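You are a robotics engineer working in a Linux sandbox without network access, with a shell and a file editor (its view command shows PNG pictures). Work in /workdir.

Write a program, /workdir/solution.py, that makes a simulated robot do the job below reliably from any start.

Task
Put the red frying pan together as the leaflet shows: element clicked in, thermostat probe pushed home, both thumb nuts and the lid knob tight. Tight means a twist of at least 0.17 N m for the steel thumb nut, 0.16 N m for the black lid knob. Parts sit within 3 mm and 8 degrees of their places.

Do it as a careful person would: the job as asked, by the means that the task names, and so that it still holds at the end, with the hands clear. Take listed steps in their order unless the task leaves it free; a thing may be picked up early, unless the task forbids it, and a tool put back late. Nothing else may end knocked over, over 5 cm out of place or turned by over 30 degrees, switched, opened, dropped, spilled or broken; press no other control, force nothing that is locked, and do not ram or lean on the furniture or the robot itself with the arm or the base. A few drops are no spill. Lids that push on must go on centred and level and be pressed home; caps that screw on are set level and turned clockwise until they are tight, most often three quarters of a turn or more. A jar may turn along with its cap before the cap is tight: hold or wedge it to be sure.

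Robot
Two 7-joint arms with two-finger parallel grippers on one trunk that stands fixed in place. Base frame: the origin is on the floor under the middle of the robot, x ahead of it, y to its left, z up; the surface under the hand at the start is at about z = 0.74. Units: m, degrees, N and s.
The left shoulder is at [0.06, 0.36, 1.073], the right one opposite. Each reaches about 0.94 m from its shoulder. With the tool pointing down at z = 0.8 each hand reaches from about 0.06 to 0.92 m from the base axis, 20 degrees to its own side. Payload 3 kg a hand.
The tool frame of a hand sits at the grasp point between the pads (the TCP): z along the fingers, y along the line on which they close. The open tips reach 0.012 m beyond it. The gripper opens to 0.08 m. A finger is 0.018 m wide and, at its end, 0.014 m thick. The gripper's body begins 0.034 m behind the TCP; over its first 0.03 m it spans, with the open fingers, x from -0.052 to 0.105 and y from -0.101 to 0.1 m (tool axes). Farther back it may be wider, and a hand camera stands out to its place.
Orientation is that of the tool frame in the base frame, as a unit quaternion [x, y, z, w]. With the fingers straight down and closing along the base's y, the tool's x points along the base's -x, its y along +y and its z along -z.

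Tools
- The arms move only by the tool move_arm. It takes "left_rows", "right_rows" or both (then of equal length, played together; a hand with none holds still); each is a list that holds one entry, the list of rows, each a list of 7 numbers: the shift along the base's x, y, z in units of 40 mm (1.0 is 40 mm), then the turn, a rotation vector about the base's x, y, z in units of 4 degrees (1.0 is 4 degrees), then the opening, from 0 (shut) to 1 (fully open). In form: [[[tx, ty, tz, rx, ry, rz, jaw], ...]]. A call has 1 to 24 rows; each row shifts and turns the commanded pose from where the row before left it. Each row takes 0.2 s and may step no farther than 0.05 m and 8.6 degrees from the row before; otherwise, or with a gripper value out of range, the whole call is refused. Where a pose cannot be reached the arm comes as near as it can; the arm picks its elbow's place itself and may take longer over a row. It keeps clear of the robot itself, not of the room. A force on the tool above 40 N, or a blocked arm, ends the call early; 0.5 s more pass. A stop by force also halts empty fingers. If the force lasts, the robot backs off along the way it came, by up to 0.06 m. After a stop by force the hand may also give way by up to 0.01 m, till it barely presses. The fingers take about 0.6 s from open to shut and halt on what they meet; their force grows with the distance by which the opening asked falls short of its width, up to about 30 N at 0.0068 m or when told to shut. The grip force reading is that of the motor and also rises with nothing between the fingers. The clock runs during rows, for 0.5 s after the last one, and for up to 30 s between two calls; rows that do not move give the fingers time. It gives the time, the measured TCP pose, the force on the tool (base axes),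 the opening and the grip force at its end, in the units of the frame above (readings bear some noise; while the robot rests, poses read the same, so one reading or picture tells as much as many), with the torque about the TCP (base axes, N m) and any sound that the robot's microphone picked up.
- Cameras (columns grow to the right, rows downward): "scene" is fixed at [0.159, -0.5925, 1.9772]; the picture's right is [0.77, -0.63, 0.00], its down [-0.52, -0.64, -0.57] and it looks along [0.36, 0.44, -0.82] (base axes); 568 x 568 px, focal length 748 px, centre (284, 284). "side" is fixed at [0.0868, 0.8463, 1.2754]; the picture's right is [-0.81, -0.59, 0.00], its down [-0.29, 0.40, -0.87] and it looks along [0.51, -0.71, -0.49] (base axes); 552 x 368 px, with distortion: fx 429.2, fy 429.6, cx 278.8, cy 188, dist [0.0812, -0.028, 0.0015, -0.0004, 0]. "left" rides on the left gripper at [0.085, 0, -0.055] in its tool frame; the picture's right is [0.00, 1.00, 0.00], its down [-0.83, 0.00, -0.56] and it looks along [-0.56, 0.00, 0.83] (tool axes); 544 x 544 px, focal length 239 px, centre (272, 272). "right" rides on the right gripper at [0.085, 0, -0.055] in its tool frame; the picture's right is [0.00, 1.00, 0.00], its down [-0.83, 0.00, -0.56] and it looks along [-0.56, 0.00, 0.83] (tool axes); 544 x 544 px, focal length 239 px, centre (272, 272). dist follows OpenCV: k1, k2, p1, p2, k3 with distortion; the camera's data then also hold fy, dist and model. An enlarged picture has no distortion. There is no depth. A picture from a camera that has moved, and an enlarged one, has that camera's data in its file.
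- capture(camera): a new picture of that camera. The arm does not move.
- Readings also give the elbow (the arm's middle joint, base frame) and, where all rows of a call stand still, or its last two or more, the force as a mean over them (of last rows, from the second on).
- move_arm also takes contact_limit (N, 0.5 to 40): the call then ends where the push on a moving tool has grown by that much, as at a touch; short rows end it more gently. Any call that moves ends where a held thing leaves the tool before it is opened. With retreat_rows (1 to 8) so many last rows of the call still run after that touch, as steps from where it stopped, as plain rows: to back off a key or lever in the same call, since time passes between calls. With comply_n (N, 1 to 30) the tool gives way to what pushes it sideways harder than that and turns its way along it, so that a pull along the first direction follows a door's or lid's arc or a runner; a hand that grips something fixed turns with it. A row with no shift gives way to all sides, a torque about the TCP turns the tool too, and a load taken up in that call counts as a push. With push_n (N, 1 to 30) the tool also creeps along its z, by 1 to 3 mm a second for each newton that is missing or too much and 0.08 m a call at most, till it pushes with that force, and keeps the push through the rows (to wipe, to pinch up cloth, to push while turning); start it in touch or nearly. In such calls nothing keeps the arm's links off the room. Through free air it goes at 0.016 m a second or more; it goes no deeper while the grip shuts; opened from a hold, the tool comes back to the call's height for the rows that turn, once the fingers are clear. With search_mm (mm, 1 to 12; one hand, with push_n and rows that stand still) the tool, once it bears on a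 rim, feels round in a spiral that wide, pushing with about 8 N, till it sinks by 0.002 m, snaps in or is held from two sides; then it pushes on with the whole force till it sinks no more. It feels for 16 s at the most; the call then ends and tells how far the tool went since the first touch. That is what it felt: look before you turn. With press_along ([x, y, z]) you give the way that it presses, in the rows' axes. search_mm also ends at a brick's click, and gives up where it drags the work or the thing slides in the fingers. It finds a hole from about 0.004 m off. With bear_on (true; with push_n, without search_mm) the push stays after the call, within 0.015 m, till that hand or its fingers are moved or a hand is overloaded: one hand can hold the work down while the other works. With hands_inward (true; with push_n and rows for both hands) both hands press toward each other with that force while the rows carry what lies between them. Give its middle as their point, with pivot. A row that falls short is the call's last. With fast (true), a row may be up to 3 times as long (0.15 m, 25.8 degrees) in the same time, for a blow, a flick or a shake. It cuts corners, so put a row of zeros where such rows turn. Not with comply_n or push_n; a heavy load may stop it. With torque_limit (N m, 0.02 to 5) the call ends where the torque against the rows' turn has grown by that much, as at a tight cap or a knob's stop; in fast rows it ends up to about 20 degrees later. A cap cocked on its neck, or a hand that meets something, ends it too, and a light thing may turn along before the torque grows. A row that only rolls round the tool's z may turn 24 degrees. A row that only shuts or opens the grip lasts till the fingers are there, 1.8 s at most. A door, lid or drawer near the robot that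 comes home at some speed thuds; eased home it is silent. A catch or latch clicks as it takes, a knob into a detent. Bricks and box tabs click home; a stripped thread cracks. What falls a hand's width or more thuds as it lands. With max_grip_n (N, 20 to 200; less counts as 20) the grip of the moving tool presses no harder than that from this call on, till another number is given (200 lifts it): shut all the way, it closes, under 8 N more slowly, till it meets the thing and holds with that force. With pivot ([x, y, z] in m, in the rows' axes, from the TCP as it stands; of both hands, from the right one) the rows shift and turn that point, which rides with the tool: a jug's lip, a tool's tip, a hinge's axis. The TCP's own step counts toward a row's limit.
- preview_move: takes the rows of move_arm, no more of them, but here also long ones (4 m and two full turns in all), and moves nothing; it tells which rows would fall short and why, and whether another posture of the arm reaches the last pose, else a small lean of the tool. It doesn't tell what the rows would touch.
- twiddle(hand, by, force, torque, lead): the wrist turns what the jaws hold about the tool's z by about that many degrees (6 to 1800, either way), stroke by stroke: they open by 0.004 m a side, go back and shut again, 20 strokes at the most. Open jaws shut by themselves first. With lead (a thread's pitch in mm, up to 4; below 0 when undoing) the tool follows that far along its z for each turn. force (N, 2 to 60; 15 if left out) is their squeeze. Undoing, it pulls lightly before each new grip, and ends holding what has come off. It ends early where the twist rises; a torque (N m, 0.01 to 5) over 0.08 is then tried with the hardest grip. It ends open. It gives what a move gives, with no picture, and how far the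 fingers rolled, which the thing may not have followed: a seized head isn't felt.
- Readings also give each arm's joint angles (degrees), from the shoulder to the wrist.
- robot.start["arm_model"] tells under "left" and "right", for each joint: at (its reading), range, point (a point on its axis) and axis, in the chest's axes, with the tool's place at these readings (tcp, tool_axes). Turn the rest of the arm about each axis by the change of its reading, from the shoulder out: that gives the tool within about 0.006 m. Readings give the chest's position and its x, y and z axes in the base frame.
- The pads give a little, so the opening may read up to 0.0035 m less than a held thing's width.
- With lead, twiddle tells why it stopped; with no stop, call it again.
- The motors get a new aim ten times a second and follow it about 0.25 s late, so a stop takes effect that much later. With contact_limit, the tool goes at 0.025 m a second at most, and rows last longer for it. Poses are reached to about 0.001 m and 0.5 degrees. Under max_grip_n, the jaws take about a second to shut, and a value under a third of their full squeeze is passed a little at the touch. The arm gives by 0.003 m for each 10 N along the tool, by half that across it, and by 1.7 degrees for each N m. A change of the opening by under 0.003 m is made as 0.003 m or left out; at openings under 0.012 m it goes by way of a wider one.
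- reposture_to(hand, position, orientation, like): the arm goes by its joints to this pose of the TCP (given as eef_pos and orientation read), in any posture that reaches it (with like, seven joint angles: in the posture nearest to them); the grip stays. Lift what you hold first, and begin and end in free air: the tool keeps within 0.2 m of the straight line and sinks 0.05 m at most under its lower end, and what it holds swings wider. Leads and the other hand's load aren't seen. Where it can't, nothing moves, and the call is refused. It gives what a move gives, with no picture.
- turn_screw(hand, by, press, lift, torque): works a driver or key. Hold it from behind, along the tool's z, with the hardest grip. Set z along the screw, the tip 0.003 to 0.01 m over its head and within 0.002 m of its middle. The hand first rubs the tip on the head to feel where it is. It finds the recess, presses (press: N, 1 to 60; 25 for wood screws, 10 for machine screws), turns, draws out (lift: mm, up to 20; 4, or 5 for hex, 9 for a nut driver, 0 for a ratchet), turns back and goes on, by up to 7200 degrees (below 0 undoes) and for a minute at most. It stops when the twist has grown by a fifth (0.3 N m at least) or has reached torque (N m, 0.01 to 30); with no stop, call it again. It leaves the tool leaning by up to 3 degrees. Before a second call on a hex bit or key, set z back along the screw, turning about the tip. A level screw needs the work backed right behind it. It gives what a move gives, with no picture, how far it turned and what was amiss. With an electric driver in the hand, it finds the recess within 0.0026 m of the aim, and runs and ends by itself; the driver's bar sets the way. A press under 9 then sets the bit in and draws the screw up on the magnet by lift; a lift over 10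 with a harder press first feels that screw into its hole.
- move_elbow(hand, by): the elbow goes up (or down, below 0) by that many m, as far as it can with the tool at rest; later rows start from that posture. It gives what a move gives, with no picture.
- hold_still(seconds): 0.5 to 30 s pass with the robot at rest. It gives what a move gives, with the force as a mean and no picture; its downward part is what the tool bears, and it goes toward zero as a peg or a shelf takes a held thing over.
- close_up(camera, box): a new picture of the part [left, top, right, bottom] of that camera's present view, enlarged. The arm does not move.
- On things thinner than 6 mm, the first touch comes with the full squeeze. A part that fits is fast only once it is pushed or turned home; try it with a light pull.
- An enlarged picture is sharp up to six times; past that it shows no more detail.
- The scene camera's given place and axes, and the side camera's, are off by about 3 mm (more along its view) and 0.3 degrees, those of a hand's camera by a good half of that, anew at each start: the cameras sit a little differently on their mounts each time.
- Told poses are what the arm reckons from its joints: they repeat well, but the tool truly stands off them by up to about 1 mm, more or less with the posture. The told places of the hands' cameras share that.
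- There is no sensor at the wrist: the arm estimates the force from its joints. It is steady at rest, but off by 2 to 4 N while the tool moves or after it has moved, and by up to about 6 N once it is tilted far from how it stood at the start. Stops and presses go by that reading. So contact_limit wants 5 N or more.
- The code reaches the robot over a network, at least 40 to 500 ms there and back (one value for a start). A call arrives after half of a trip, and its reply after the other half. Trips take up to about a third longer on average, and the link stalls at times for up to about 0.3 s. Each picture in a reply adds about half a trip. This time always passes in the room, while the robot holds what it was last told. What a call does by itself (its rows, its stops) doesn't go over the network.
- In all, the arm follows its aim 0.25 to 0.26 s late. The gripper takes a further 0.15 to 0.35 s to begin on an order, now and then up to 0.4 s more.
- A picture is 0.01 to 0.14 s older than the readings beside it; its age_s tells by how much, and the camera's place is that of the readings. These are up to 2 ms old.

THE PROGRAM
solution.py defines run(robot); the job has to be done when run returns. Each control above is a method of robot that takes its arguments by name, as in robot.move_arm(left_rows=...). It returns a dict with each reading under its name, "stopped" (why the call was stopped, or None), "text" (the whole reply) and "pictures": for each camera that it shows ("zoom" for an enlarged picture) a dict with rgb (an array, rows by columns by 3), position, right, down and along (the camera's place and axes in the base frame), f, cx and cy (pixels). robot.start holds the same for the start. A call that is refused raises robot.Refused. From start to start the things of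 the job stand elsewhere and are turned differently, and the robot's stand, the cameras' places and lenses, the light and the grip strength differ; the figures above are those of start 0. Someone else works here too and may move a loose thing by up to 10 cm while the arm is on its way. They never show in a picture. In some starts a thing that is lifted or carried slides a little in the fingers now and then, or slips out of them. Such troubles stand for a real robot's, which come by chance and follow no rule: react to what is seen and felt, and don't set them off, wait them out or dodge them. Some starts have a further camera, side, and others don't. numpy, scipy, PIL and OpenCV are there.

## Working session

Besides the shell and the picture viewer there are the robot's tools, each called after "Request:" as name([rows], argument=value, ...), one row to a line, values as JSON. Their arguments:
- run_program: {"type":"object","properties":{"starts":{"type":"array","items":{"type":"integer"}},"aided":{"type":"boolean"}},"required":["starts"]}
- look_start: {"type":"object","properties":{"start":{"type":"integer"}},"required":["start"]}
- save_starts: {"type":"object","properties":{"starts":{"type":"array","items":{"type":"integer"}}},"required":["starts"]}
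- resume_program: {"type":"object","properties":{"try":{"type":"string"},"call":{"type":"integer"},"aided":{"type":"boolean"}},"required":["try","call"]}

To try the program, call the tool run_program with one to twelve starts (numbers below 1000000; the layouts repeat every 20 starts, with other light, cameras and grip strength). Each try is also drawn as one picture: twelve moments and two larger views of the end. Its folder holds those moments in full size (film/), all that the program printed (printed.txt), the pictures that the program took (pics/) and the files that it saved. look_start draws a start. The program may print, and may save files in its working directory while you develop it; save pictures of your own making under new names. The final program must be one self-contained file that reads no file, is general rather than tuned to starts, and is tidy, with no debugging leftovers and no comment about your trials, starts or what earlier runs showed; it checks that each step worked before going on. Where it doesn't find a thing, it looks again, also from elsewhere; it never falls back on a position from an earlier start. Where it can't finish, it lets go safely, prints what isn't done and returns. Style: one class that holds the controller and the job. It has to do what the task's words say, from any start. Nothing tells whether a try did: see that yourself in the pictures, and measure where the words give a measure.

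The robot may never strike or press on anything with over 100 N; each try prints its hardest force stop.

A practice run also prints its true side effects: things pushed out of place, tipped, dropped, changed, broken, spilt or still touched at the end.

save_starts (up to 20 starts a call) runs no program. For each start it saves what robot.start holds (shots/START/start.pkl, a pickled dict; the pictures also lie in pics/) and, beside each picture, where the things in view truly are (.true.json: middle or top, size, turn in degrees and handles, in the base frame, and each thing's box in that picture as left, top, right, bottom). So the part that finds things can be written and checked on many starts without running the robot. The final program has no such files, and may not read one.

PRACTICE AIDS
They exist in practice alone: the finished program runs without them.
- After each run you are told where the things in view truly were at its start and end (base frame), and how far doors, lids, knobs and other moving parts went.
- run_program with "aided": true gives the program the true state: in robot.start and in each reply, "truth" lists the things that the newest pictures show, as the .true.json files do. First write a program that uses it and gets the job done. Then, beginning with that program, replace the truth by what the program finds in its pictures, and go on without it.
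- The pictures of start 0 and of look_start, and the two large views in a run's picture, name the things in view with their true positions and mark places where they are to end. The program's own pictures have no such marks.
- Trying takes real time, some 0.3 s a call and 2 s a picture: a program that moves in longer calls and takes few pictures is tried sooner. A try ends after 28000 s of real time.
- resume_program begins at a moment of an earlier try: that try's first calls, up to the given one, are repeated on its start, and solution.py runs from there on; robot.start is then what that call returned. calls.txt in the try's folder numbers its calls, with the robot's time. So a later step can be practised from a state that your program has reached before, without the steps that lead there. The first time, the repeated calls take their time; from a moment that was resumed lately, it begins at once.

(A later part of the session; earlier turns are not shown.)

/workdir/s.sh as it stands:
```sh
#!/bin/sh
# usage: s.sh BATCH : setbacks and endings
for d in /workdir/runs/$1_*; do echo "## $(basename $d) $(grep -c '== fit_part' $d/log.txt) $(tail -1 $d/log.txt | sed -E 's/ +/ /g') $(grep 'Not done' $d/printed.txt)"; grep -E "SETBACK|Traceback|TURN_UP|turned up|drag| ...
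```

Request:
run_program(starts=[202,203,204,205,206,207,208,209,210,211,212,213], aided=false)

```text
start 202: the program ran to its end; ended at 1562 s after 574 calls; force stops 0; side effects: none; picture: runs/061_start202/film.png
truly, at the start (base frame, m): frying pan stand middle [0.612, 0.092, 0.783], turned 77.0 degrees; reflector dish middle [0.529, 0.426, 0.752], turned -88.0 degrees; red pan middle [0.705, 0.377, 0.772], turned -88.0 degrees; side handle middle [0.571, -0.174, 0.755], turned -90.0 degrees; side handle middle [0.493, -0.174, 0.755], turned -90.0 degrees; round glass lid middle [0.69, -0.298, 0.77], turned -90.0 degrees; grey thermostat probe middle [0.526, -0.275, 0.761], turned -90.0 degrees; heating element middle [0.541, 0.294, 0.755], turned -88.0 degrees; steel thumb nut middle [0.772, -0.148, 0.751], turned -78.0 degrees; steel thumb nut middle [0.641, -0.15, 0.751], turned 77.0 degrees; black lid knob middle [0.506, -0.337, 0.759], turned 22.0 degrees; cream enamel tray middle [0.615, -0.26, 0.746], turned -90.0 degrees; white enamel tray middle [0.629, 0.374, 0.746], turned -88.0 degrees; frying pan leaflet middle [0.949, 0.114, 0.873], turned -92.0 degrees
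truly, at the end (base frame, m): frying pan stand middle [0.609, 0.094, 0.782], turned 77.0 degrees; reflector dish middle [0.571, 0.102, 0.778], turned -118.0 degrees; red pan middle [0.571, 0.102, 0.826], turned -104.0 degrees; side handle middle [0.602, 0.229, 0.829], turned 77.0 degrees; side handle middle [0.54, -0.026, 0.829], turned -105.0 degrees; round glass lid middle [0.572, 0.102, 0.863], turned -46.0 degrees; grey thermostat probe middle [0.7, 0.071, 0.785], turned 77.0 degrees; heating element middle [0.571, 0.102, 0.785], turned -103.0 degrees; steel thumb nut middle [0.545, -0.007, 0.849], turned -68.0 degrees; steel thumb nut middle [0.598, 0.21, 0.849], turned 101.0 degrees; black lid knob middle [0.572, 0.102, 0.892], turned 51.0 degrees

start 203: the program ran to its end; ended at 1498 s after 552 calls; force stops 0; side effects: none; picture: runs/061_start203/film.png
truly, at the start (base frame, m): frying pan stand middle [0.593, 0.068, 0.783], turned -99.0 degrees; reflector dish middle [0.458, 0.448, 0.752], turned -82.0 degrees; red pan middle [0.638, 0.418, 0.772], turned -82.0 degrees; side handle middle [0.515, -0.182, 0.755], turned -92.0 degrees; side handle middle [0.437, -0.179, 0.755], turned -92.0 degrees; round glass lid middle [0.63, -0.31, 0.77], turned -92.0 degrees; grey thermostat probe middle [0.471, -0.285, 0.761], turned -141.0 degrees; heating element middle [0.485, 0.318, 0.755], turned -82.0 degrees; steel thumb nut middle [0.762, -0.217, 0.747], turned -50.0 degrees; steel thumb nut middle [0.657, -0.093, 0.747], turned -10.0 degrees; black lid knob middle [0.453, -0.384, 0.759], turned 23.0 degrees; cream enamel tray middle [0.556, -0.269, 0.746], turned -92.0 degrees; frying pan leaflet middle [0.879, 0.087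, 0.873], turned -92.0 degrees; white enamel tray middle [0.563, 0.407, 0.746], turned -82.0 degrees
truly, at the end (base frame, m): frying pan stand middle [0.594, 0.068, 0.782], turned -99.0 degrees; reflector dish middle [0.631, 0.062, 0.778], turned -106.0 degrees; red pan middle [0.633, 0.062, 0.826], turned -99.0 degrees; side handle middle [0.613, -0.067, 0.829], turned -99.0 degrees; side handle middle [0.652, 0.192, 0.829], turned 81.0 degrees; round glass lid middle [0.633, 0.063, 0.863], turned -42.0 degrees; grey thermostat probe middle [0.501, 0.084, 0.785], turned -99.0 degrees; heating element middle [0.632, 0.062, 0.785], turned -99.0 degrees; steel thumb nut middle [0.65, 0.173, 0.849], turned 4.0 degrees; steel thumb nut middle [0.615, -0.048, 0.849], turned -1.0 degrees; black lid knob middle [0.633, 0.063, 0.892], turned 84.0 degrees

start 204: the program ran to its end; ended at 1464 s after 576 calls; force stops 0; side effects: none; picture: runs/061_start204/film.png
truly, at the start (base frame, m): frying pan stand middle [0.458, 0.078, 0.783], turned 179.0 degrees; reflector dish middle [0.423, 0.427, 0.752], turned -89.0 degrees; red pan middle [0.599, 0.375, 0.772], turned -89.0 degrees; side handle middle [0.471, -0.174, 0.755], turned -90.0 degrees; side handle middle [0.382, -0.162, 0.755], turned 80.0 degrees; round glass lid middle [0.59, -0.298, 0.77], turned -90.0 degrees; grey thermostat probe middle [0.425, -0.275, 0.761], turned -90.0 degrees; heating element middle [0.435, 0.294, 0.755], turned -89.0 degrees; steel thumb nut middle [0.651, -0.182, 0.751], turned 88.0 degrees; steel thumb nut middle [0.61, -0.074, 0.747], turned 168.0 degrees; black lid knob middle [0.428, -0.335, 0.759], turned -73.0 degrees; cream enamel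 tray middle [0.515, -0.26, 0.746], turned -90.0 degrees; frying pan leaflet middle [0.852, 0.085, 0.873], turned -97.0 degrees; white enamel tray middle [0.523, 0.374, 0.746], turned -89.0 degrees
truly, at the end (base frame, m): frying pan stand middle [0.458, 0.072, 0.782], turned 178.0 degrees; reflector dish middle [0.457, 0.034, 0.778], turned -106.0 degrees; red pan middle [0.456, 0.034, 0.826], turned 178.0 degrees; side handle middle [0.587, 0.03, 0.829], turned -2.0 degrees; side handle middle [0.325, 0.038, 0.829], turned 178.0 degrees; round glass lid middle [0.456, 0.034, 0.863], turned -55.0 degrees; grey thermostat probe middle [0.461, 0.166, 0.785], turned 178.0 degrees; heating element middle [0.457, 0.033, 0.785], turned -2.0 degrees; steel thumb nut middle [0.344, 0.038, 0.849], turned 170.0 degrees; steel thumb nut middle [0.568, 0.03, 0.849], turned 143.0 degrees; black lid knob middle [0.456, 0.034, 0.892], turned -54.0 degrees
Trying again: the probe doesn't sit right

start 205: the program ran to its end; ended at 1624 s after 602 calls; force stops 1, the hardest at 40 N; side effects: none; picture: runs/061_start205/film.png
truly, at the start (base frame, m): frying pan stand middle [0.45, 0.102, 0.783], turned -100.0 degrees; reflector dish middle [0.378, 0.479, 0.752], turned -91.0 degrees; red pan middle [0.551, 0.42, 0.772], turned -91.0 degrees; side handle middle [0.419, -0.137, 0.755], turned -89.0 degrees; side handle middle [0.341, -0.137, 0.755], turned -89.0 degrees; round glass lid middle [0.54, -0.259, 0.77], turned -89.0 degrees; grey thermostat probe middle [0.343, -0.24, 0.761], turned 164.0 degrees; heating element middle [0.384, 0.346, 0.755], turned -91.0 degrees; steel thumb nut middle [0.61, -0.059, 0.747], turned 92.0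 degrees; steel thumb nut middle [0.439, -0.047, 0.747], turned 142.0 degrees; black lid knob middle [0.311, -0.323, 0.759], turned 94.0 degrees; frying pan leaflet middle [0.786, 0.08, 0.873], turned -94.0 degrees; white enamel tray middle [0.475, 0.421, 0.746], turned -91.0 degrees; cream enamel tray middle [0.464, -0.222, 0.746], turned -89.0 degrees
truly, at the end (base frame, m): frying pan stand middle [0.451, 0.1, 0.782], turned -100.0 degrees; reflector dish middle [0.488, 0.093, 0.778], turned -115.0 degrees; red pan middle [0.49, 0.094, 0.826], turned -100.0 degrees; side handle middle [0.511, 0.223, 0.829], turned 81.0 degrees; side handle middle [0.47, -0.036, 0.829], turned -98.0 degrees; round glass lid middle [0.491, 0.094, 0.863], turned 47.0 degrees; grey thermostat probe middle [0.359, 0.117, 0.785], turned -100.0 degrees; heating element middle [0.489, 0.094, 0.785], turned -100.0 degrees; steel thumb nut middle [0.471, -0.017, 0.849], turned 39.0 degrees; steel thumb nut middle [0.509, 0.204, 0.849], turned -165.0 degrees; black lid knob middle [0.491, 0.094, 0.892], turned -144.0 degrees
Trying again: the second nut isn't fast yet

start 206: the program ran to its end; ended at 1714 s after 642 calls; force stops 0; side effects: none; picture: runs/061_start206/film.png
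truly, at the start (base frame, m): frying pan stand middle [0.509, 0.23, 0.783], turned 85.0 degrees; reflector dish middle [0.412, 0.601, 0.752], turned -91.0 degrees; red pan middle [0.584, 0.541, 0.772], turned -91.0 degrees; side handle middle [0.505, 0.068, 0.751], turned -16.0 degrees; side handle middle [0.39, -0.029, 0.755], turned -90.0 degrees; round glass lid middle [0.588, -0.151, 0.77], turned -90.0 degrees; grey thermostat probe middle [0.423, -0.129, 0.761], turned -90.0 degrees; heating element middle [0.417, 0.468, 0.755], turned -91.0 degrees; steel thumb nut middle [0.632, -0.015, 0.751], turned -90.0 degrees; steel thumb nut middle [0.552, -0.015, 0.751], turned -90.0 degrees; black lid knob middle [0.403, -0.209, 0.759], turned -90.0 degrees; cream enamel tray middle [0.513, -0.114, 0.746], turned -90.0 degrees; white enamel tray middle [0.509, 0.543, 0.746], turned -91.0 degrees; frying pan leaflet middle [0.842, 0.136, 0.873], turned -89.0 degrees
truly, at the end (base frame, m): frying pan stand middle [0.504, 0.231, 0.782], turned 85.0 degrees; reflector dish middle [0.466, 0.234, 0.778], turned -96.0 degrees; red pan middle [0.466, 0.235, 0.826], turned -95.0 degrees; side handle middle [0.477, 0.365, 0.829], turned 85.0 degrees; side handle middle [0.455, 0.104, 0.829], turned -96.0 degrees; round glass lid middle [0.467, 0.235, 0.863], turned -70.0 degrees; grey thermostat probe middle [0.598, 0.222, 0.785], turned 85.0 degrees; heating element middle [0.466, 0.235, 0.785], turned -95.0 degrees; steel thumb nut middle [0.476, 0.346, 0.849], turned -76.0 degrees; steel thumb nut middle [0.456, 0.123, 0.849], turned -151.0 degrees; black lid knob middle [0.467, 0.235, 0.892], turned -56.0 degrees; white enamel tray middle [0.509, 0.543, 0.746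], turned -91.0 degrees
Trying again: the right hand was stopped on its way
Trying again: the pictures don't show the lid where it was expected

start 207: the program ran to its end; ended at 1387 s after 549 calls; force stops 0; side effects: none; picture: runs/061_start207/film.png
truly, at the start (base frame, m): frying pan stand middle [0.497, 0.13, 0.783], turned -133.0 degrees; reflector dish middle [0.427, 0.521, 0.752], turned -92.0 degrees; red pan middle [0.598, 0.458, 0.772], turned -92.0 degrees; side handle middle [0.471, -0.124, 0.755], turned -90.0 degrees; side handle middle [0.393, -0.124, 0.755], turned -90.0 degrees; round glass lid middle [0.59, -0.248, 0.77], turned -90.0 degrees; grey thermostat probe middle [0.426, -0.225, 0.761], turned -90.0 degrees; heating element middle [0.429, 0.388, 0.755], turned -92.0 degrees; steel thumb nut middle [0.75, -0.194, 0.747], turned -105.0 degrees; steel thumb nut middle [0.554, -0.091, 0.751], turned 105.0 degrees; black lid knob middle [0.419, -0.328, 0.759], turned -115.0 degrees; cream enamel tray middle [0.515, -0.21, 0.746], turned -90.0 degrees; white enamel tray middle [0.522, 0.461, 0.746], turned -92.0 degrees; frying pan leaflet middle [0.828, 0.124, 0.873], turned -91.0 degrees
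truly, at the end (base frame, m): frying pan stand middle [0.498, 0.132, 0.782], turned -134.0 degrees; reflector dish middle [0.524, 0.104, 0.778], turned -119.0 degrees; red pan middle [0.525, 0.104, 0.826], turned -134.0 degrees; side handle middle [0.616, 0.198, 0.829], turned 46.0 degrees; side handle middle [0.434, 0.01, 0.829], turned -134.0 degrees; round glass lid middle [0.525, 0.105, 0.863], turned -64.0 degrees; grey thermostat probe middle [0.429, 0.196, 0.785], turned -134.0 degrees; heating element middle [0.525, 0.105, 0.785], turned -134.0 degrees; steel thumb nut middle [0.603, 0.185, 0.849], turned -80.0 degrees; steel thumb nut middle [0.447, 0.024, 0.849], turned 83.0 degrees; black lid knob middle [0.525, 0.105, 0.892], turned -45.0 degrees
Trying again: the pictures don't show the handle where it was expected

start 208: the program ran to its end; ended at 1524 s after 603 calls; force stops 0; side effects: none; picture: runs/061_start208/film.png
truly, at the start (base frame, m): frying pan stand middle [0.455, 0.177, 0.783], turned -86.0 degrees; reflector dish middle [0.359, 0.56, 0.752], turned -87.0 degrees; red pan middle [0.536, 0.512, 0.772], turned -87.0 degrees; side handle middle [0.414, -0.076, 0.755], turned -90.0 degrees; side handle middle [0.336, -0.077, 0.755], turned -90.0 degrees; round glass lid middle [0.533, -0.2, 0.77], turned -90.0 degrees; grey thermostat probe middle [0.369, -0.177, 0.761], turned -90.0 degrees; heating element middle [0.373, 0.428, 0.755], turned -87.0 degrees; steel thumb nut middle [0.662, -0.144, 0.747], turned 45.0 degrees; steel thumb nut middle [0.531, 0.014, 0.747], turned -91.0 degrees; black lid knob middle [0.313, -0.275, 0.759], turned 26.0 degrees; frying pan leaflet middle [0.793, 0.253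, 0.873], turned -81.0 degrees; white enamel tray middle [0.46, 0.509, 0.746], turned -87.0 degrees; cream enamel tray middle [0.458, -0.162, 0.746], turned -90.0 degrees
truly, at the end (base frame, m): frying pan stand middle [0.462, 0.174, 0.782], turned -90.0 degrees; reflector dish middle [0.501, 0.172, 0.778], turned -104.0 degrees; red pan middle [0.501, 0.172, 0.826], turned -90.0 degrees; side handle middle [0.501, 0.304, 0.829], turned 89.0 degrees; side handle middle [0.5, 0.041, 0.829], turned -91.0 degrees; round glass lid middle [0.501, 0.173, 0.863], turned -76.0 degrees; grey thermostat probe middle [0.368, 0.173, 0.785], turned -90.0 degrees; heating element middle [0.501, 0.174, 0.785], turned -90.0 degrees; steel thumb nut middle [0.502, 0.284, 0.849], turned 127.0 degrees; steel thumb nut middle [0.5, 0.06, 0.849], turned -172.0 degrees; black lid knob middle [0.501, 0.173, 0.892], turned 115.0 degrees; white enamel tray middle [0.46, 0.509, 0.746], turned -87.0 degrees
Trying again: the pictures don't show the handle where it was expected
Trying again: the probe lies otherwise than it seemed

start 209: the program ran to its end; ended at 1618 s after 576 calls; force stops 0; side effects: none; picture: runs/061_start209/film.png
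truly, at the start (base frame, m): frying pan stand middle [0.524, 0.077, 0.783], turned -91.0 degrees; reflector dish middle [0.419, 0.42, 0.752], turned -95.0 degrees; red pan middle [0.588, 0.351, 0.772], turned -95.0 degrees; side handle middle [0.477, -0.18, 0.755], turned -91.0 degrees; side handle middle [0.399, -0.178, 0.755], turned -91.0 degrees; round glass lid middle [0.594, -0.306, 0.77], turned -91.0 degrees; grey thermostat probe middle [0.392, -0.289, 0.761], turned 105.0 degrees; heating element middle [0.416, 0.287, 0.755], turned -95.0 degrees; steel thumb nut middle [0.741, -0.203, 0.747], turned 167.0 degrees; steel thumb nut middle [0.575, -0.086, 0.747], turned 45.0 degrees; black lid knob middle [0.366, -0.372, 0.759], turned 96.0 degrees; cream enamel tray middle [0.52, -0.266, 0.746], turned -91.0 degrees; frying pan leaflet middle [0.845, 0.157, 0.873], turned -80.0 degrees
truly, at the end (base frame, m): frying pan stand middle [0.524, 0.077, 0.782], turned -90.0 degrees; reflector dish middle [0.563, 0.077, 0.778], turned -124.0 degrees; red pan middle [0.564, 0.076, 0.826], turned -91.0 degrees; side handle middle [0.565, 0.207, 0.829], turned 88.0 degrees; side handle middle [0.563, -0.055, 0.829], turned -90.0 degrees; round glass lid middle [0.564, 0.076, 0.863], turned -86.0 degrees; grey thermostat probe middle [0.431, 0.078, 0.785], turned -90.0 degrees; heating element middle [0.563, 0.077, 0.785], turned -90.0 degrees; steel thumb nut middle [0.565, 0.188, 0.849], turned -174.0 degrees; steel thumb nut middle [0.562, -0.036, 0.849], turned -26.0 degrees; black lid knob middle [0.564, 0.076, 0.892], turned 58.0 degrees
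Trying again: the pictures don't show the element where it was expected

start 210: the program ran to its end; ended at 1474 s after 544 calls; force stops 0; side effects: none; picture: runs/061_start210/film.png
truly, at the start (base frame, m): frying pan stand middle [0.573, 0.067, 0.783], turned -95.0 degrees; reflector dish middle [0.452, 0.437, 0.752], turned -89.0 degrees; red pan middle [0.627, 0.385, 0.772], turned -89.0 degrees; side handle middle [0.521, -0.174, 0.755], turned -90.0 degrees; side handle middle [0.443, -0.174, 0.755], turned -90.0 degrees; round glass lid middle [0.64, -0.298, 0.77], turned -90.0 degrees; grey thermostat probe middle [0.492, -0.283, 0.761], turned -74.0 degrees; heating element middle [0.463, 0.304, 0.755], turned -89.0 degrees; steel thumb nut middle [0.695, -0.144, 0.751], turned 75.0 degrees; steel thumb nut middle [0.593, -0.169, 0.751], turned -162.0 degrees; black lid knob middle [0.454, -0.373, 0.759], turned -52.0 degrees; cream enamel tray middle [0.565, -0.26, 0.746], turned -90.0 degrees; white enamel tray middle [0.551, 0.383, 0.746], turned -89.0 degrees; frying pan leaflet middle [0.881, 0.107, 0.873], turned -86.0 degrees
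truly, at the end (base frame, m): frying pan stand middle [0.573, 0.068, 0.782], turned -95.0 degrees; reflector dish middle [0.611, 0.064, 0.778], turned -111.0 degrees; red pan middle [0.613, 0.065, 0.826], turned -95.0 degrees; side handle middle [0.623, 0.196, 0.829], turned 85.0 degrees; side handle middle [0.601, -0.065, 0.829], turned -96.0 degrees; round glass lid middle [0.613, 0.066, 0.863], turned -94.0 degrees; grey thermostat probe middle [0.48, 0.076, 0.785], turned -95.0 degrees; heating element middle [0.612, 0.064, 0.785], turned -95.0 degrees; steel thumb nut middle [0.603, -0.046, 0.849], turned 45.0 degrees; steel thumb nut middle [0.623, 0.177, 0.849], turned -96.0 degrees; black lid knob middle [0.613, 0.066, 0.892], turned -12.0 degrees

start 211: the program ran to its end; ended at 1607 s after 588 calls; force stops 0; side effects: none; picture: runs/061_start211/film.png
truly, at the start (base frame, m): frying pan stand middle [0.492, 0.058, 0.783], turned -88.0 degrees; reflector dish middle [0.371, 0.451, 0.752], turned -95.0 degrees; red pan middle [0.539, 0.38, 0.772], turned -95.0 degrees; side handle middle [0.421, -0.174, 0.755], turned -90.0 degrees; side handle middle [0.343, -0.174, 0.755], turned -90.0 degrees; round glass lid middle [0.54, -0.298, 0.77], turned -90.0 degrees; grey thermostat probe middle [0.356, -0.272, 0.761], turned -114.0 degrees; heating element middle [0.367, 0.318, 0.755], turned -95.0 degrees; steel thumb nut middle [0.603, -0.109, 0.747], turned -15.0 degrees; steel thumb nut middle [0.512, -0.076, 0.747], turned -177.0 degrees; black lid knob middle [0.318, -0.407, 0.755], turned 158.0 degrees; frying pan leaflet middle [0.784, 0.055, 0.873], turned -84.0 degrees; cream enamel tray middle [0.465, -0.26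, 0.746], turned -90.0 degrees; white enamel tray middle [0.463, 0.387, 0.746], turned -95.0 degrees
truly, at the end (base frame, m): frying pan stand middle [0.492, 0.056, 0.782], turned -88.0 degrees; reflector dish middle [0.531, 0.057, 0.778], turned -122.0 degrees; red pan middle [0.531, 0.057, 0.826], turned -88.0 degrees; side handle middle [0.526, 0.187, 0.829], turned 92.0 degrees; side handle middle [0.536, -0.074, 0.829], turned -90.0 degrees; round glass lid middle [0.532, 0.056, 0.863], turned -60.0 degrees; grey thermostat probe middle [0.399, 0.052, 0.785], turned -88.0 degrees; heating element middle [0.531, 0.058, 0.785], turned -88.0 degrees; steel thumb nut middle [0.528, 0.168, 0.849], turned -22.0 degrees; steel thumb nut middle [0.535, -0.055, 0.849], turned -138.0 degrees; black lid knob middle [0.532, 0.056, 0.892], turned 173.0 degrees

start 212: the program ran to its end; ended at 1395 s after 569 calls; force stops 0; side effects: none; picture: runs/061_start212/film.png
truly, at the start (base frame, m): frying pan stand middle [0.492, -0.01, 0.783], turned -84.0 degrees; reflector dish middle [0.383, 0.412, 0.752], turned -91.0 degrees; red pan middle [0.556, 0.352, 0.772], turned -91.0 degrees; side handle middle [0.421, -0.224, 0.755], turned -90.0 degrees; side handle middle [0.333, -0.219, 0.755], turned 85.0 degrees; round glass lid middle [0.54, -0.348, 0.77], turned -90.0 degrees; grey thermostat probe middle [0.353, -0.324, 0.761], turned -68.0 degrees; heating element middle [0.388, 0.279, 0.755], turned -91.0 degrees; steel thumb nut middle [0.585, -0.212, 0.751], turned -90.0 degrees; steel thumb nut middle [0.528, -0.219, 0.751], turned 86.0 degrees; black lid knob middle [0.326, -0.398, 0.759], turned -11.0 degrees; frying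 pan leaflet middle [0.788, -0.058, 0.873], turned -95.0 degrees; cream enamel tray middle [0.465, -0.31, 0.746], turned -90.0 degrees; white enamel tray middle [0.48, 0.354, 0.746], turned -91.0 degrees
truly, at the end (base frame, m): frying pan stand middle [0.493, -0.011, 0.782], turned -84.0 degrees; reflector dish middle [0.532, -0.006, 0.778], turned -130.0 degrees; red pan middle [0.532, -0.007, 0.826], turned -84.0 degrees; side handle middle [0.546, -0.137, 0.829], turned -85.0 degrees; side handle middle [0.518, 0.124, 0.829], turned 96.0 degrees; round glass lid middle [0.532, -0.007, 0.863], turned -77.0 degrees; grey thermostat probe middle [0.399, -0.021, 0.785], turned -84.0 degrees; heating element middle [0.531, -0.007, 0.785], turned -84.0 degrees; steel thumb nut middle [0.521, 0.104, 0.849], turned -121.0 degrees; steel thumb nut middle [0.543, -0.118, 0.849], turned -155.0 degrees; black lid knob middle [0.532, -0.007, 0.892], turned -10.0 degrees

start 213: the program ran to its end; ended at 1661 s after 620 calls; force stops 0; side effects: none; picture: runs/061_start213/film.png
truly, at the start (base frame, m): frying pan stand middle [0.506, 0.147, 0.783], turned 83.0 degrees; reflector dish middle [0.377, 0.504, 0.752], turned -97.0 degrees; red pan middle [0.544, 0.429, 0.772], turned -97.0 degrees; side handle middle [0.421, -0.124, 0.755], turned -90.0 degrees; side handle middle [0.343, -0.124, 0.755], turned -90.0 degrees; round glass lid middle [0.54, -0.248, 0.77], turned -90.0 degrees; grey thermostat probe middle [0.391, -0.272, 0.761], turned -161.0 degrees; heating element middle [0.37, 0.371, 0.755], turned -97.0 degrees; steel thumb nut middle [0.583, -0.054, 0.747], turned -124.0 degrees; steel thumb nut middle [0.518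, -0.026, 0.747], turned 72.0 degrees; black lid knob middle [0.321, -0.357, 0.755], turned -31.0 degrees; cream enamel tray middle [0.465, -0.21, 0.746], turned -90.0 degrees; white enamel tray middle [0.468, 0.437, 0.746], turned -97.0 degrees; frying pan leaflet middle [0.796, 0.14, 0.873], turned -94.0 degrees
truly, at the end (base frame, m): frying pan stand middle [0.466, 0.15, 0.782], turned 80.0 degrees; reflector dish middle [0.427, 0.157, 0.778], turned -104.0 degrees; red pan middle [0.429, 0.157, 0.826], turned -100.0 degrees; side handle middle [0.45, 0.285, 0.829], turned 81.0 degrees; side handle middle [0.406, 0.028, 0.829], turned -101.0 degrees; round glass lid middle [0.429, 0.157, 0.863], turned -79.0 degrees; grey thermostat probe middle [0.558, 0.134, 0.785], turned 80.0 degrees; heating element middle [0.428, 0.157, 0.785], turned -100.0 degrees; steel thumb nut middle [0.409, 0.046, 0.849], turned -130.0 degrees; steel thumb nut middle [0.448, 0.267, 0.849], turned 71.0 degrees; black lid knob middle [0.429, 0.157, 0.892], turned 55.0 degrees
Trying again: the nut has shifted in the fingers
Trying again: the probe lies otherwise than it seemed
```

```bash
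cd /workdir; W=150 ./s.sh 061; for d in runs/061_*; do echo "# $d"; grep -E "wring_knob|torque': 0.51|torque_limit" $d/log.txt | grep -E "wring|0.51|STOP" | sed -E 's/ +/ /g' | python3 -c "
import sys,re
o=''
for l in sys.stdin:
    if 'wring' in l: o+=' W'+l.split()[-1]
    elif 'twiddle' in l: o+=' nut('+(re.search(r'rolled.: ([\d.]+)',l).group(1))+(',stop' if 'STOP' in l else ',NOSTOP')+')'
    else: o+=' k'+re.search(r'T \[.*?, .*?, (.*?)\]',l).group(1)
print(o)"; done
```

```text
## 061_start202 10  574 1562 END real 2911 
## 061_start203 10  552 1498 END real 2686 
22 68 set_aside nut [656.7 -93.1 740. ] y-0.0 t0.0
38 113 aside True [659.2 -185.4 744.1] y105.1 t0.3
## 061_start204 11  576 1464 END real 2600 
535 1376 the probe doesn't sit right
## 061_start205 11  602 1624 END real 3002 
24 76 set_aside nut [609.7 -58.1 740. ] y0.0 t0.0
43 120 aside True [597.7 -40.6 739.6] y134.9 t0.2
43 120 set_aside nut [438.3 -46.3 740. ] y0.0 t0.0
65 185 aside True [355.3 -40.2 739.6] y-105.4 t0.1
401 1141 the second nut isn't fast yet
## 061_start206 12  642 1714 END real 3017 
24 72 set_aside handle [486.2 72.5 740. ] y-15.6 t0.0
43 124 aside True [486.7 -19.8 744.4] y-105.7 t0.2
300 736 the right hand was stopped on its way
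308 750 attitude nut ('[461.1 56.9 766.1] y-10.2 t65.0', '') 0.39 14
312 771 attitude nut ('[605.7 37.3 750.3] y-16.2 t60.4', '') 0.44 12
318 799 attitude nut ('[462.8 57.5 754.6] y-0.5 t101.4', '') 0.24 15
322 820 attitude nut ('[478.8 59.6 751.6] y3.1 t84.5', '') 0.72 14
322 820 TURN_UP nut [478.8 59.6 751.6] y3.1 t84.5
322 820 turned up False [478.8 59.6 751.6] y3.1 t84.5 
322 820 set_aside nut [478.8 59.6 751.6] y3.1 t84.5
322 820 aside False [478.8 59.6 751.6] y3.1 t84.5
333 868 attitude nut ('[492.3 68.5 752.3] y3.7 t90.9', '') 0.84 15
333 868 TURN_UP nut [478.4 67.7 752. ] y3.7 t89.1
333 868 turned up False [478.4 67.7 752. ] y3.7 t89.1 
## 061_start207 11  549 1387 END real 2496 
141 287 the pictures don't show the handle where it was expected
## 061_start208 12  603 1524 END real 2738 
24 72 set_aside nut [531.1 13.7 740. ] y-0.0 t0.0
44 119 aside True [590.3 13.2 740. ] y90.0 t0.2
190 393 the pictures don't show the handle where it was expected
549 1427 the probe lies otherwise than it seemed
## 061_start209 11  576 1618 END real 2769 
22 70 set_aside nut [575.5 -87.2 740. ] y0.0 t0.0
41 114 aside True [638.1 -86.6 739.8] y105.3 t0.1
79 198 the pictures don't show the element where it was expected
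## 061_start210 10  544 1474 END real 2735 
## 061_start211 10  588 1607 END real 2784 
22 69 set_aside nut [603.5 -109.3 740. ] y0.0 t0.0
41 117 aside True [611. -164.9 744.4] y-0.0 t0.1
41 117 set_aside nut [512.3 -76.7 740. ] y0.0 t0.0
60 179 aside True [434.8 -76.4 740.2] y-90.0 t0.4
## 061_start212 10  569 1395 END real 2567 
22 63 set_aside nut [586.5 -211.5 744. ] y-0.0 t0.0
42 100 aside True [602.6 -213.7 744.2] y-0.1 t0.1
## 061_start213 12  620 1661 END real 2980 
24 75 drag [-42. 0. 0.]
42 151 drag [0. 12. 0.]
317 846 the nut has shifted in the fingers
574 1559 the probe lies otherwise than it seemed
# runs/061_start202
 nut(120.0,NOSTOP) nut(120.0,NOSTOP) k-0.08 k-0.17 WTrue
# runs/061_start203
 nut(120.0,NOSTOP) nut(120.0,NOSTOP) k0.02 k0.07 k-0.06 WTrue
# runs/061_start204
 nut(120.0,NOSTOP) nut(120.0,NOSTOP) k0.17 k0.02 k0.15 WTrue
# runs/061_start205
 nut(120.0,NOSTOP) nut(120.0,NOSTOP) nut(120.0,NOSTOP) k0.09 k-0.1 k0.01 WTrue
# runs/061_start206
 nut(120.0,NOSTOP) nut(120.0,NOSTOP) k-0.12 k-0.1 k-0.23 WTrue
# runs/061_start207
 nut(120.0,NOSTOP) nut(120.0,NOSTOP) k0.16 k0.17 k0.17 WTrue
# runs/061_start208
 nut(120.0,NOSTOP) nut(120.0,NOSTOP) k0.03 k0.05 k0.09 WTrue
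# runs/061_start209
 nut(120.0,NOSTOP) nut(120.0,NOSTOP) k0.12 k0.18 k0.09 WTrue
# runs/061_start210
 nut(120.0,NOSTOP) nut(120.0,NOSTOP) k0.03 k-0.09 k-0.08 WTrue
# runs/061_start211
 nut(120.0,NOSTOP) nut(120.0,NOSTOP) k-0.08 k0.06 k-0.05 WTrue
# runs/061_start212
 nut(120.0,NOSTOP) nut(120.0,NOSTOP) k0.06 k0.05 k0.21 WTrue
# runs/061_start213
 nut(120.0,NOSTOP) nut(120.0,NOSTOP) k0.16 k-0.13 k0.09 WTrue
```

View /workdir/runs/061_start205/film.png

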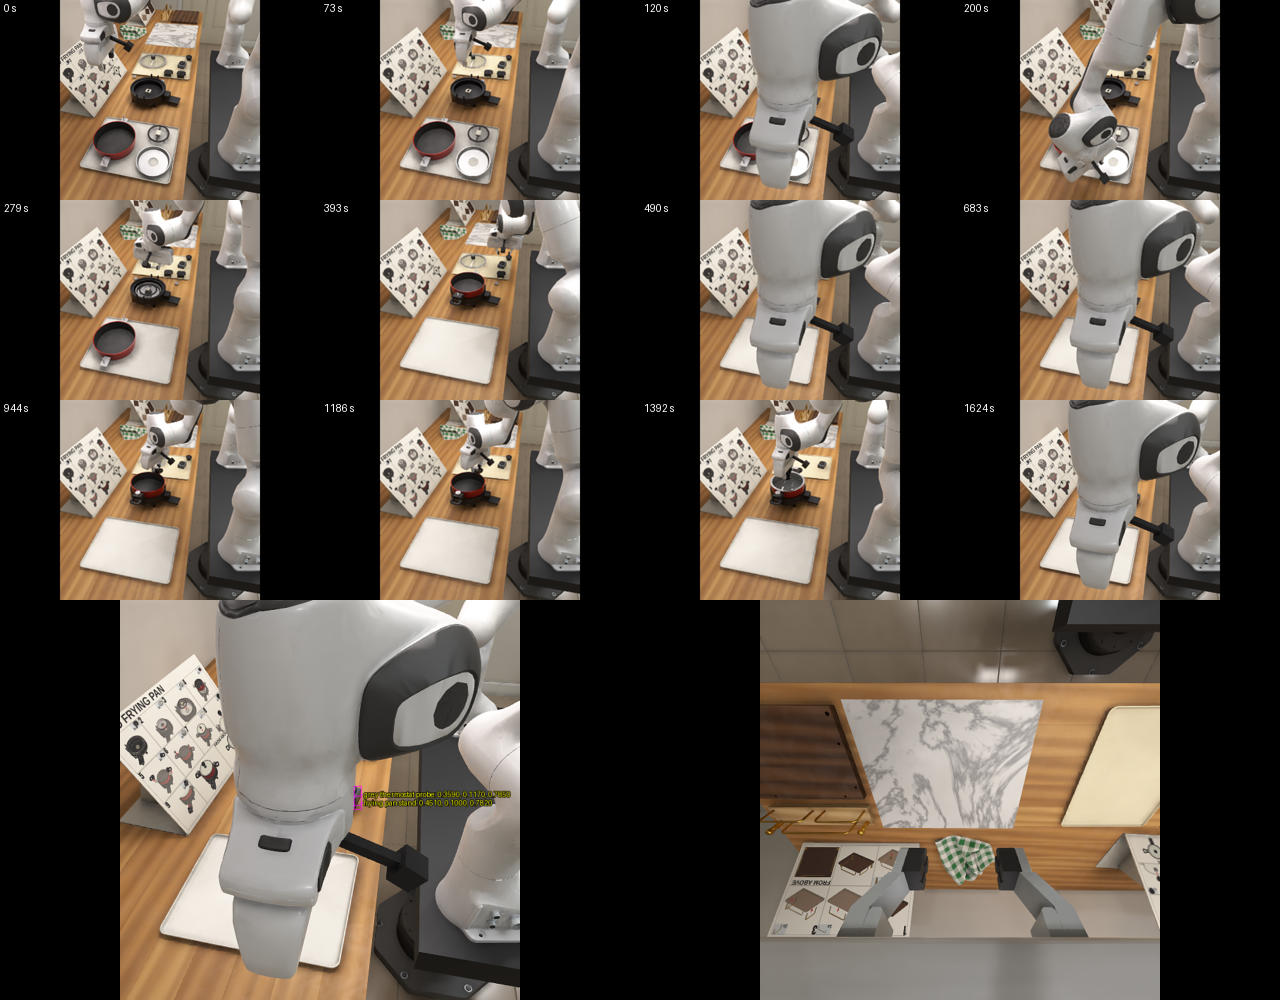

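```bash
cd /workdir; cat b.sh; ./b.sh; wc -l solution.py; awk 'length>120{print FILENAME": "FNR": "length}' src/*.py
```

```text
#!/bin/sh
cd /workdir; python3 dev/build.py src/a_head.py src/b_arm.py src/c_vision.py src/d_plan.py src/e_job.py "$@" src/f_run.py; python3 -c "import ast;ast.parse(open('/workdir/solution.py').read())"
2026 solution.py
src/a_head.py: 83: 122
src/a_head.py: 330: 124
src/a_head.py: 503: 123
src/a_head.py: 522: 126
src/a_head.py: 552: 126
src/b_arm.py: 95: 122
src/c_vision.py: 47: 121
src/c_vision.py: 267: 126
src/c_vision.py: 272: 124
src/c_vision.py: 282: 126
src/d_plan.py: 85: 122
src/d_plan.py: 156: 122
src/d_plan.py: 262: 124
src/d_plan.py: 297: 122
src/d_plan.py: 334: 129
src/d_plan.py: 350: 121
src/d_plan.py: 368: 123
src/d_plan.py: 383: 121
src/d_plan.py: 385: 124
src/e_job.py: 55: 128
src/e_job.py: 232: 126
src/e_job.py: 306: 126
src/e_job.py: 357: 121
src/e_job.py: 529: 122
```

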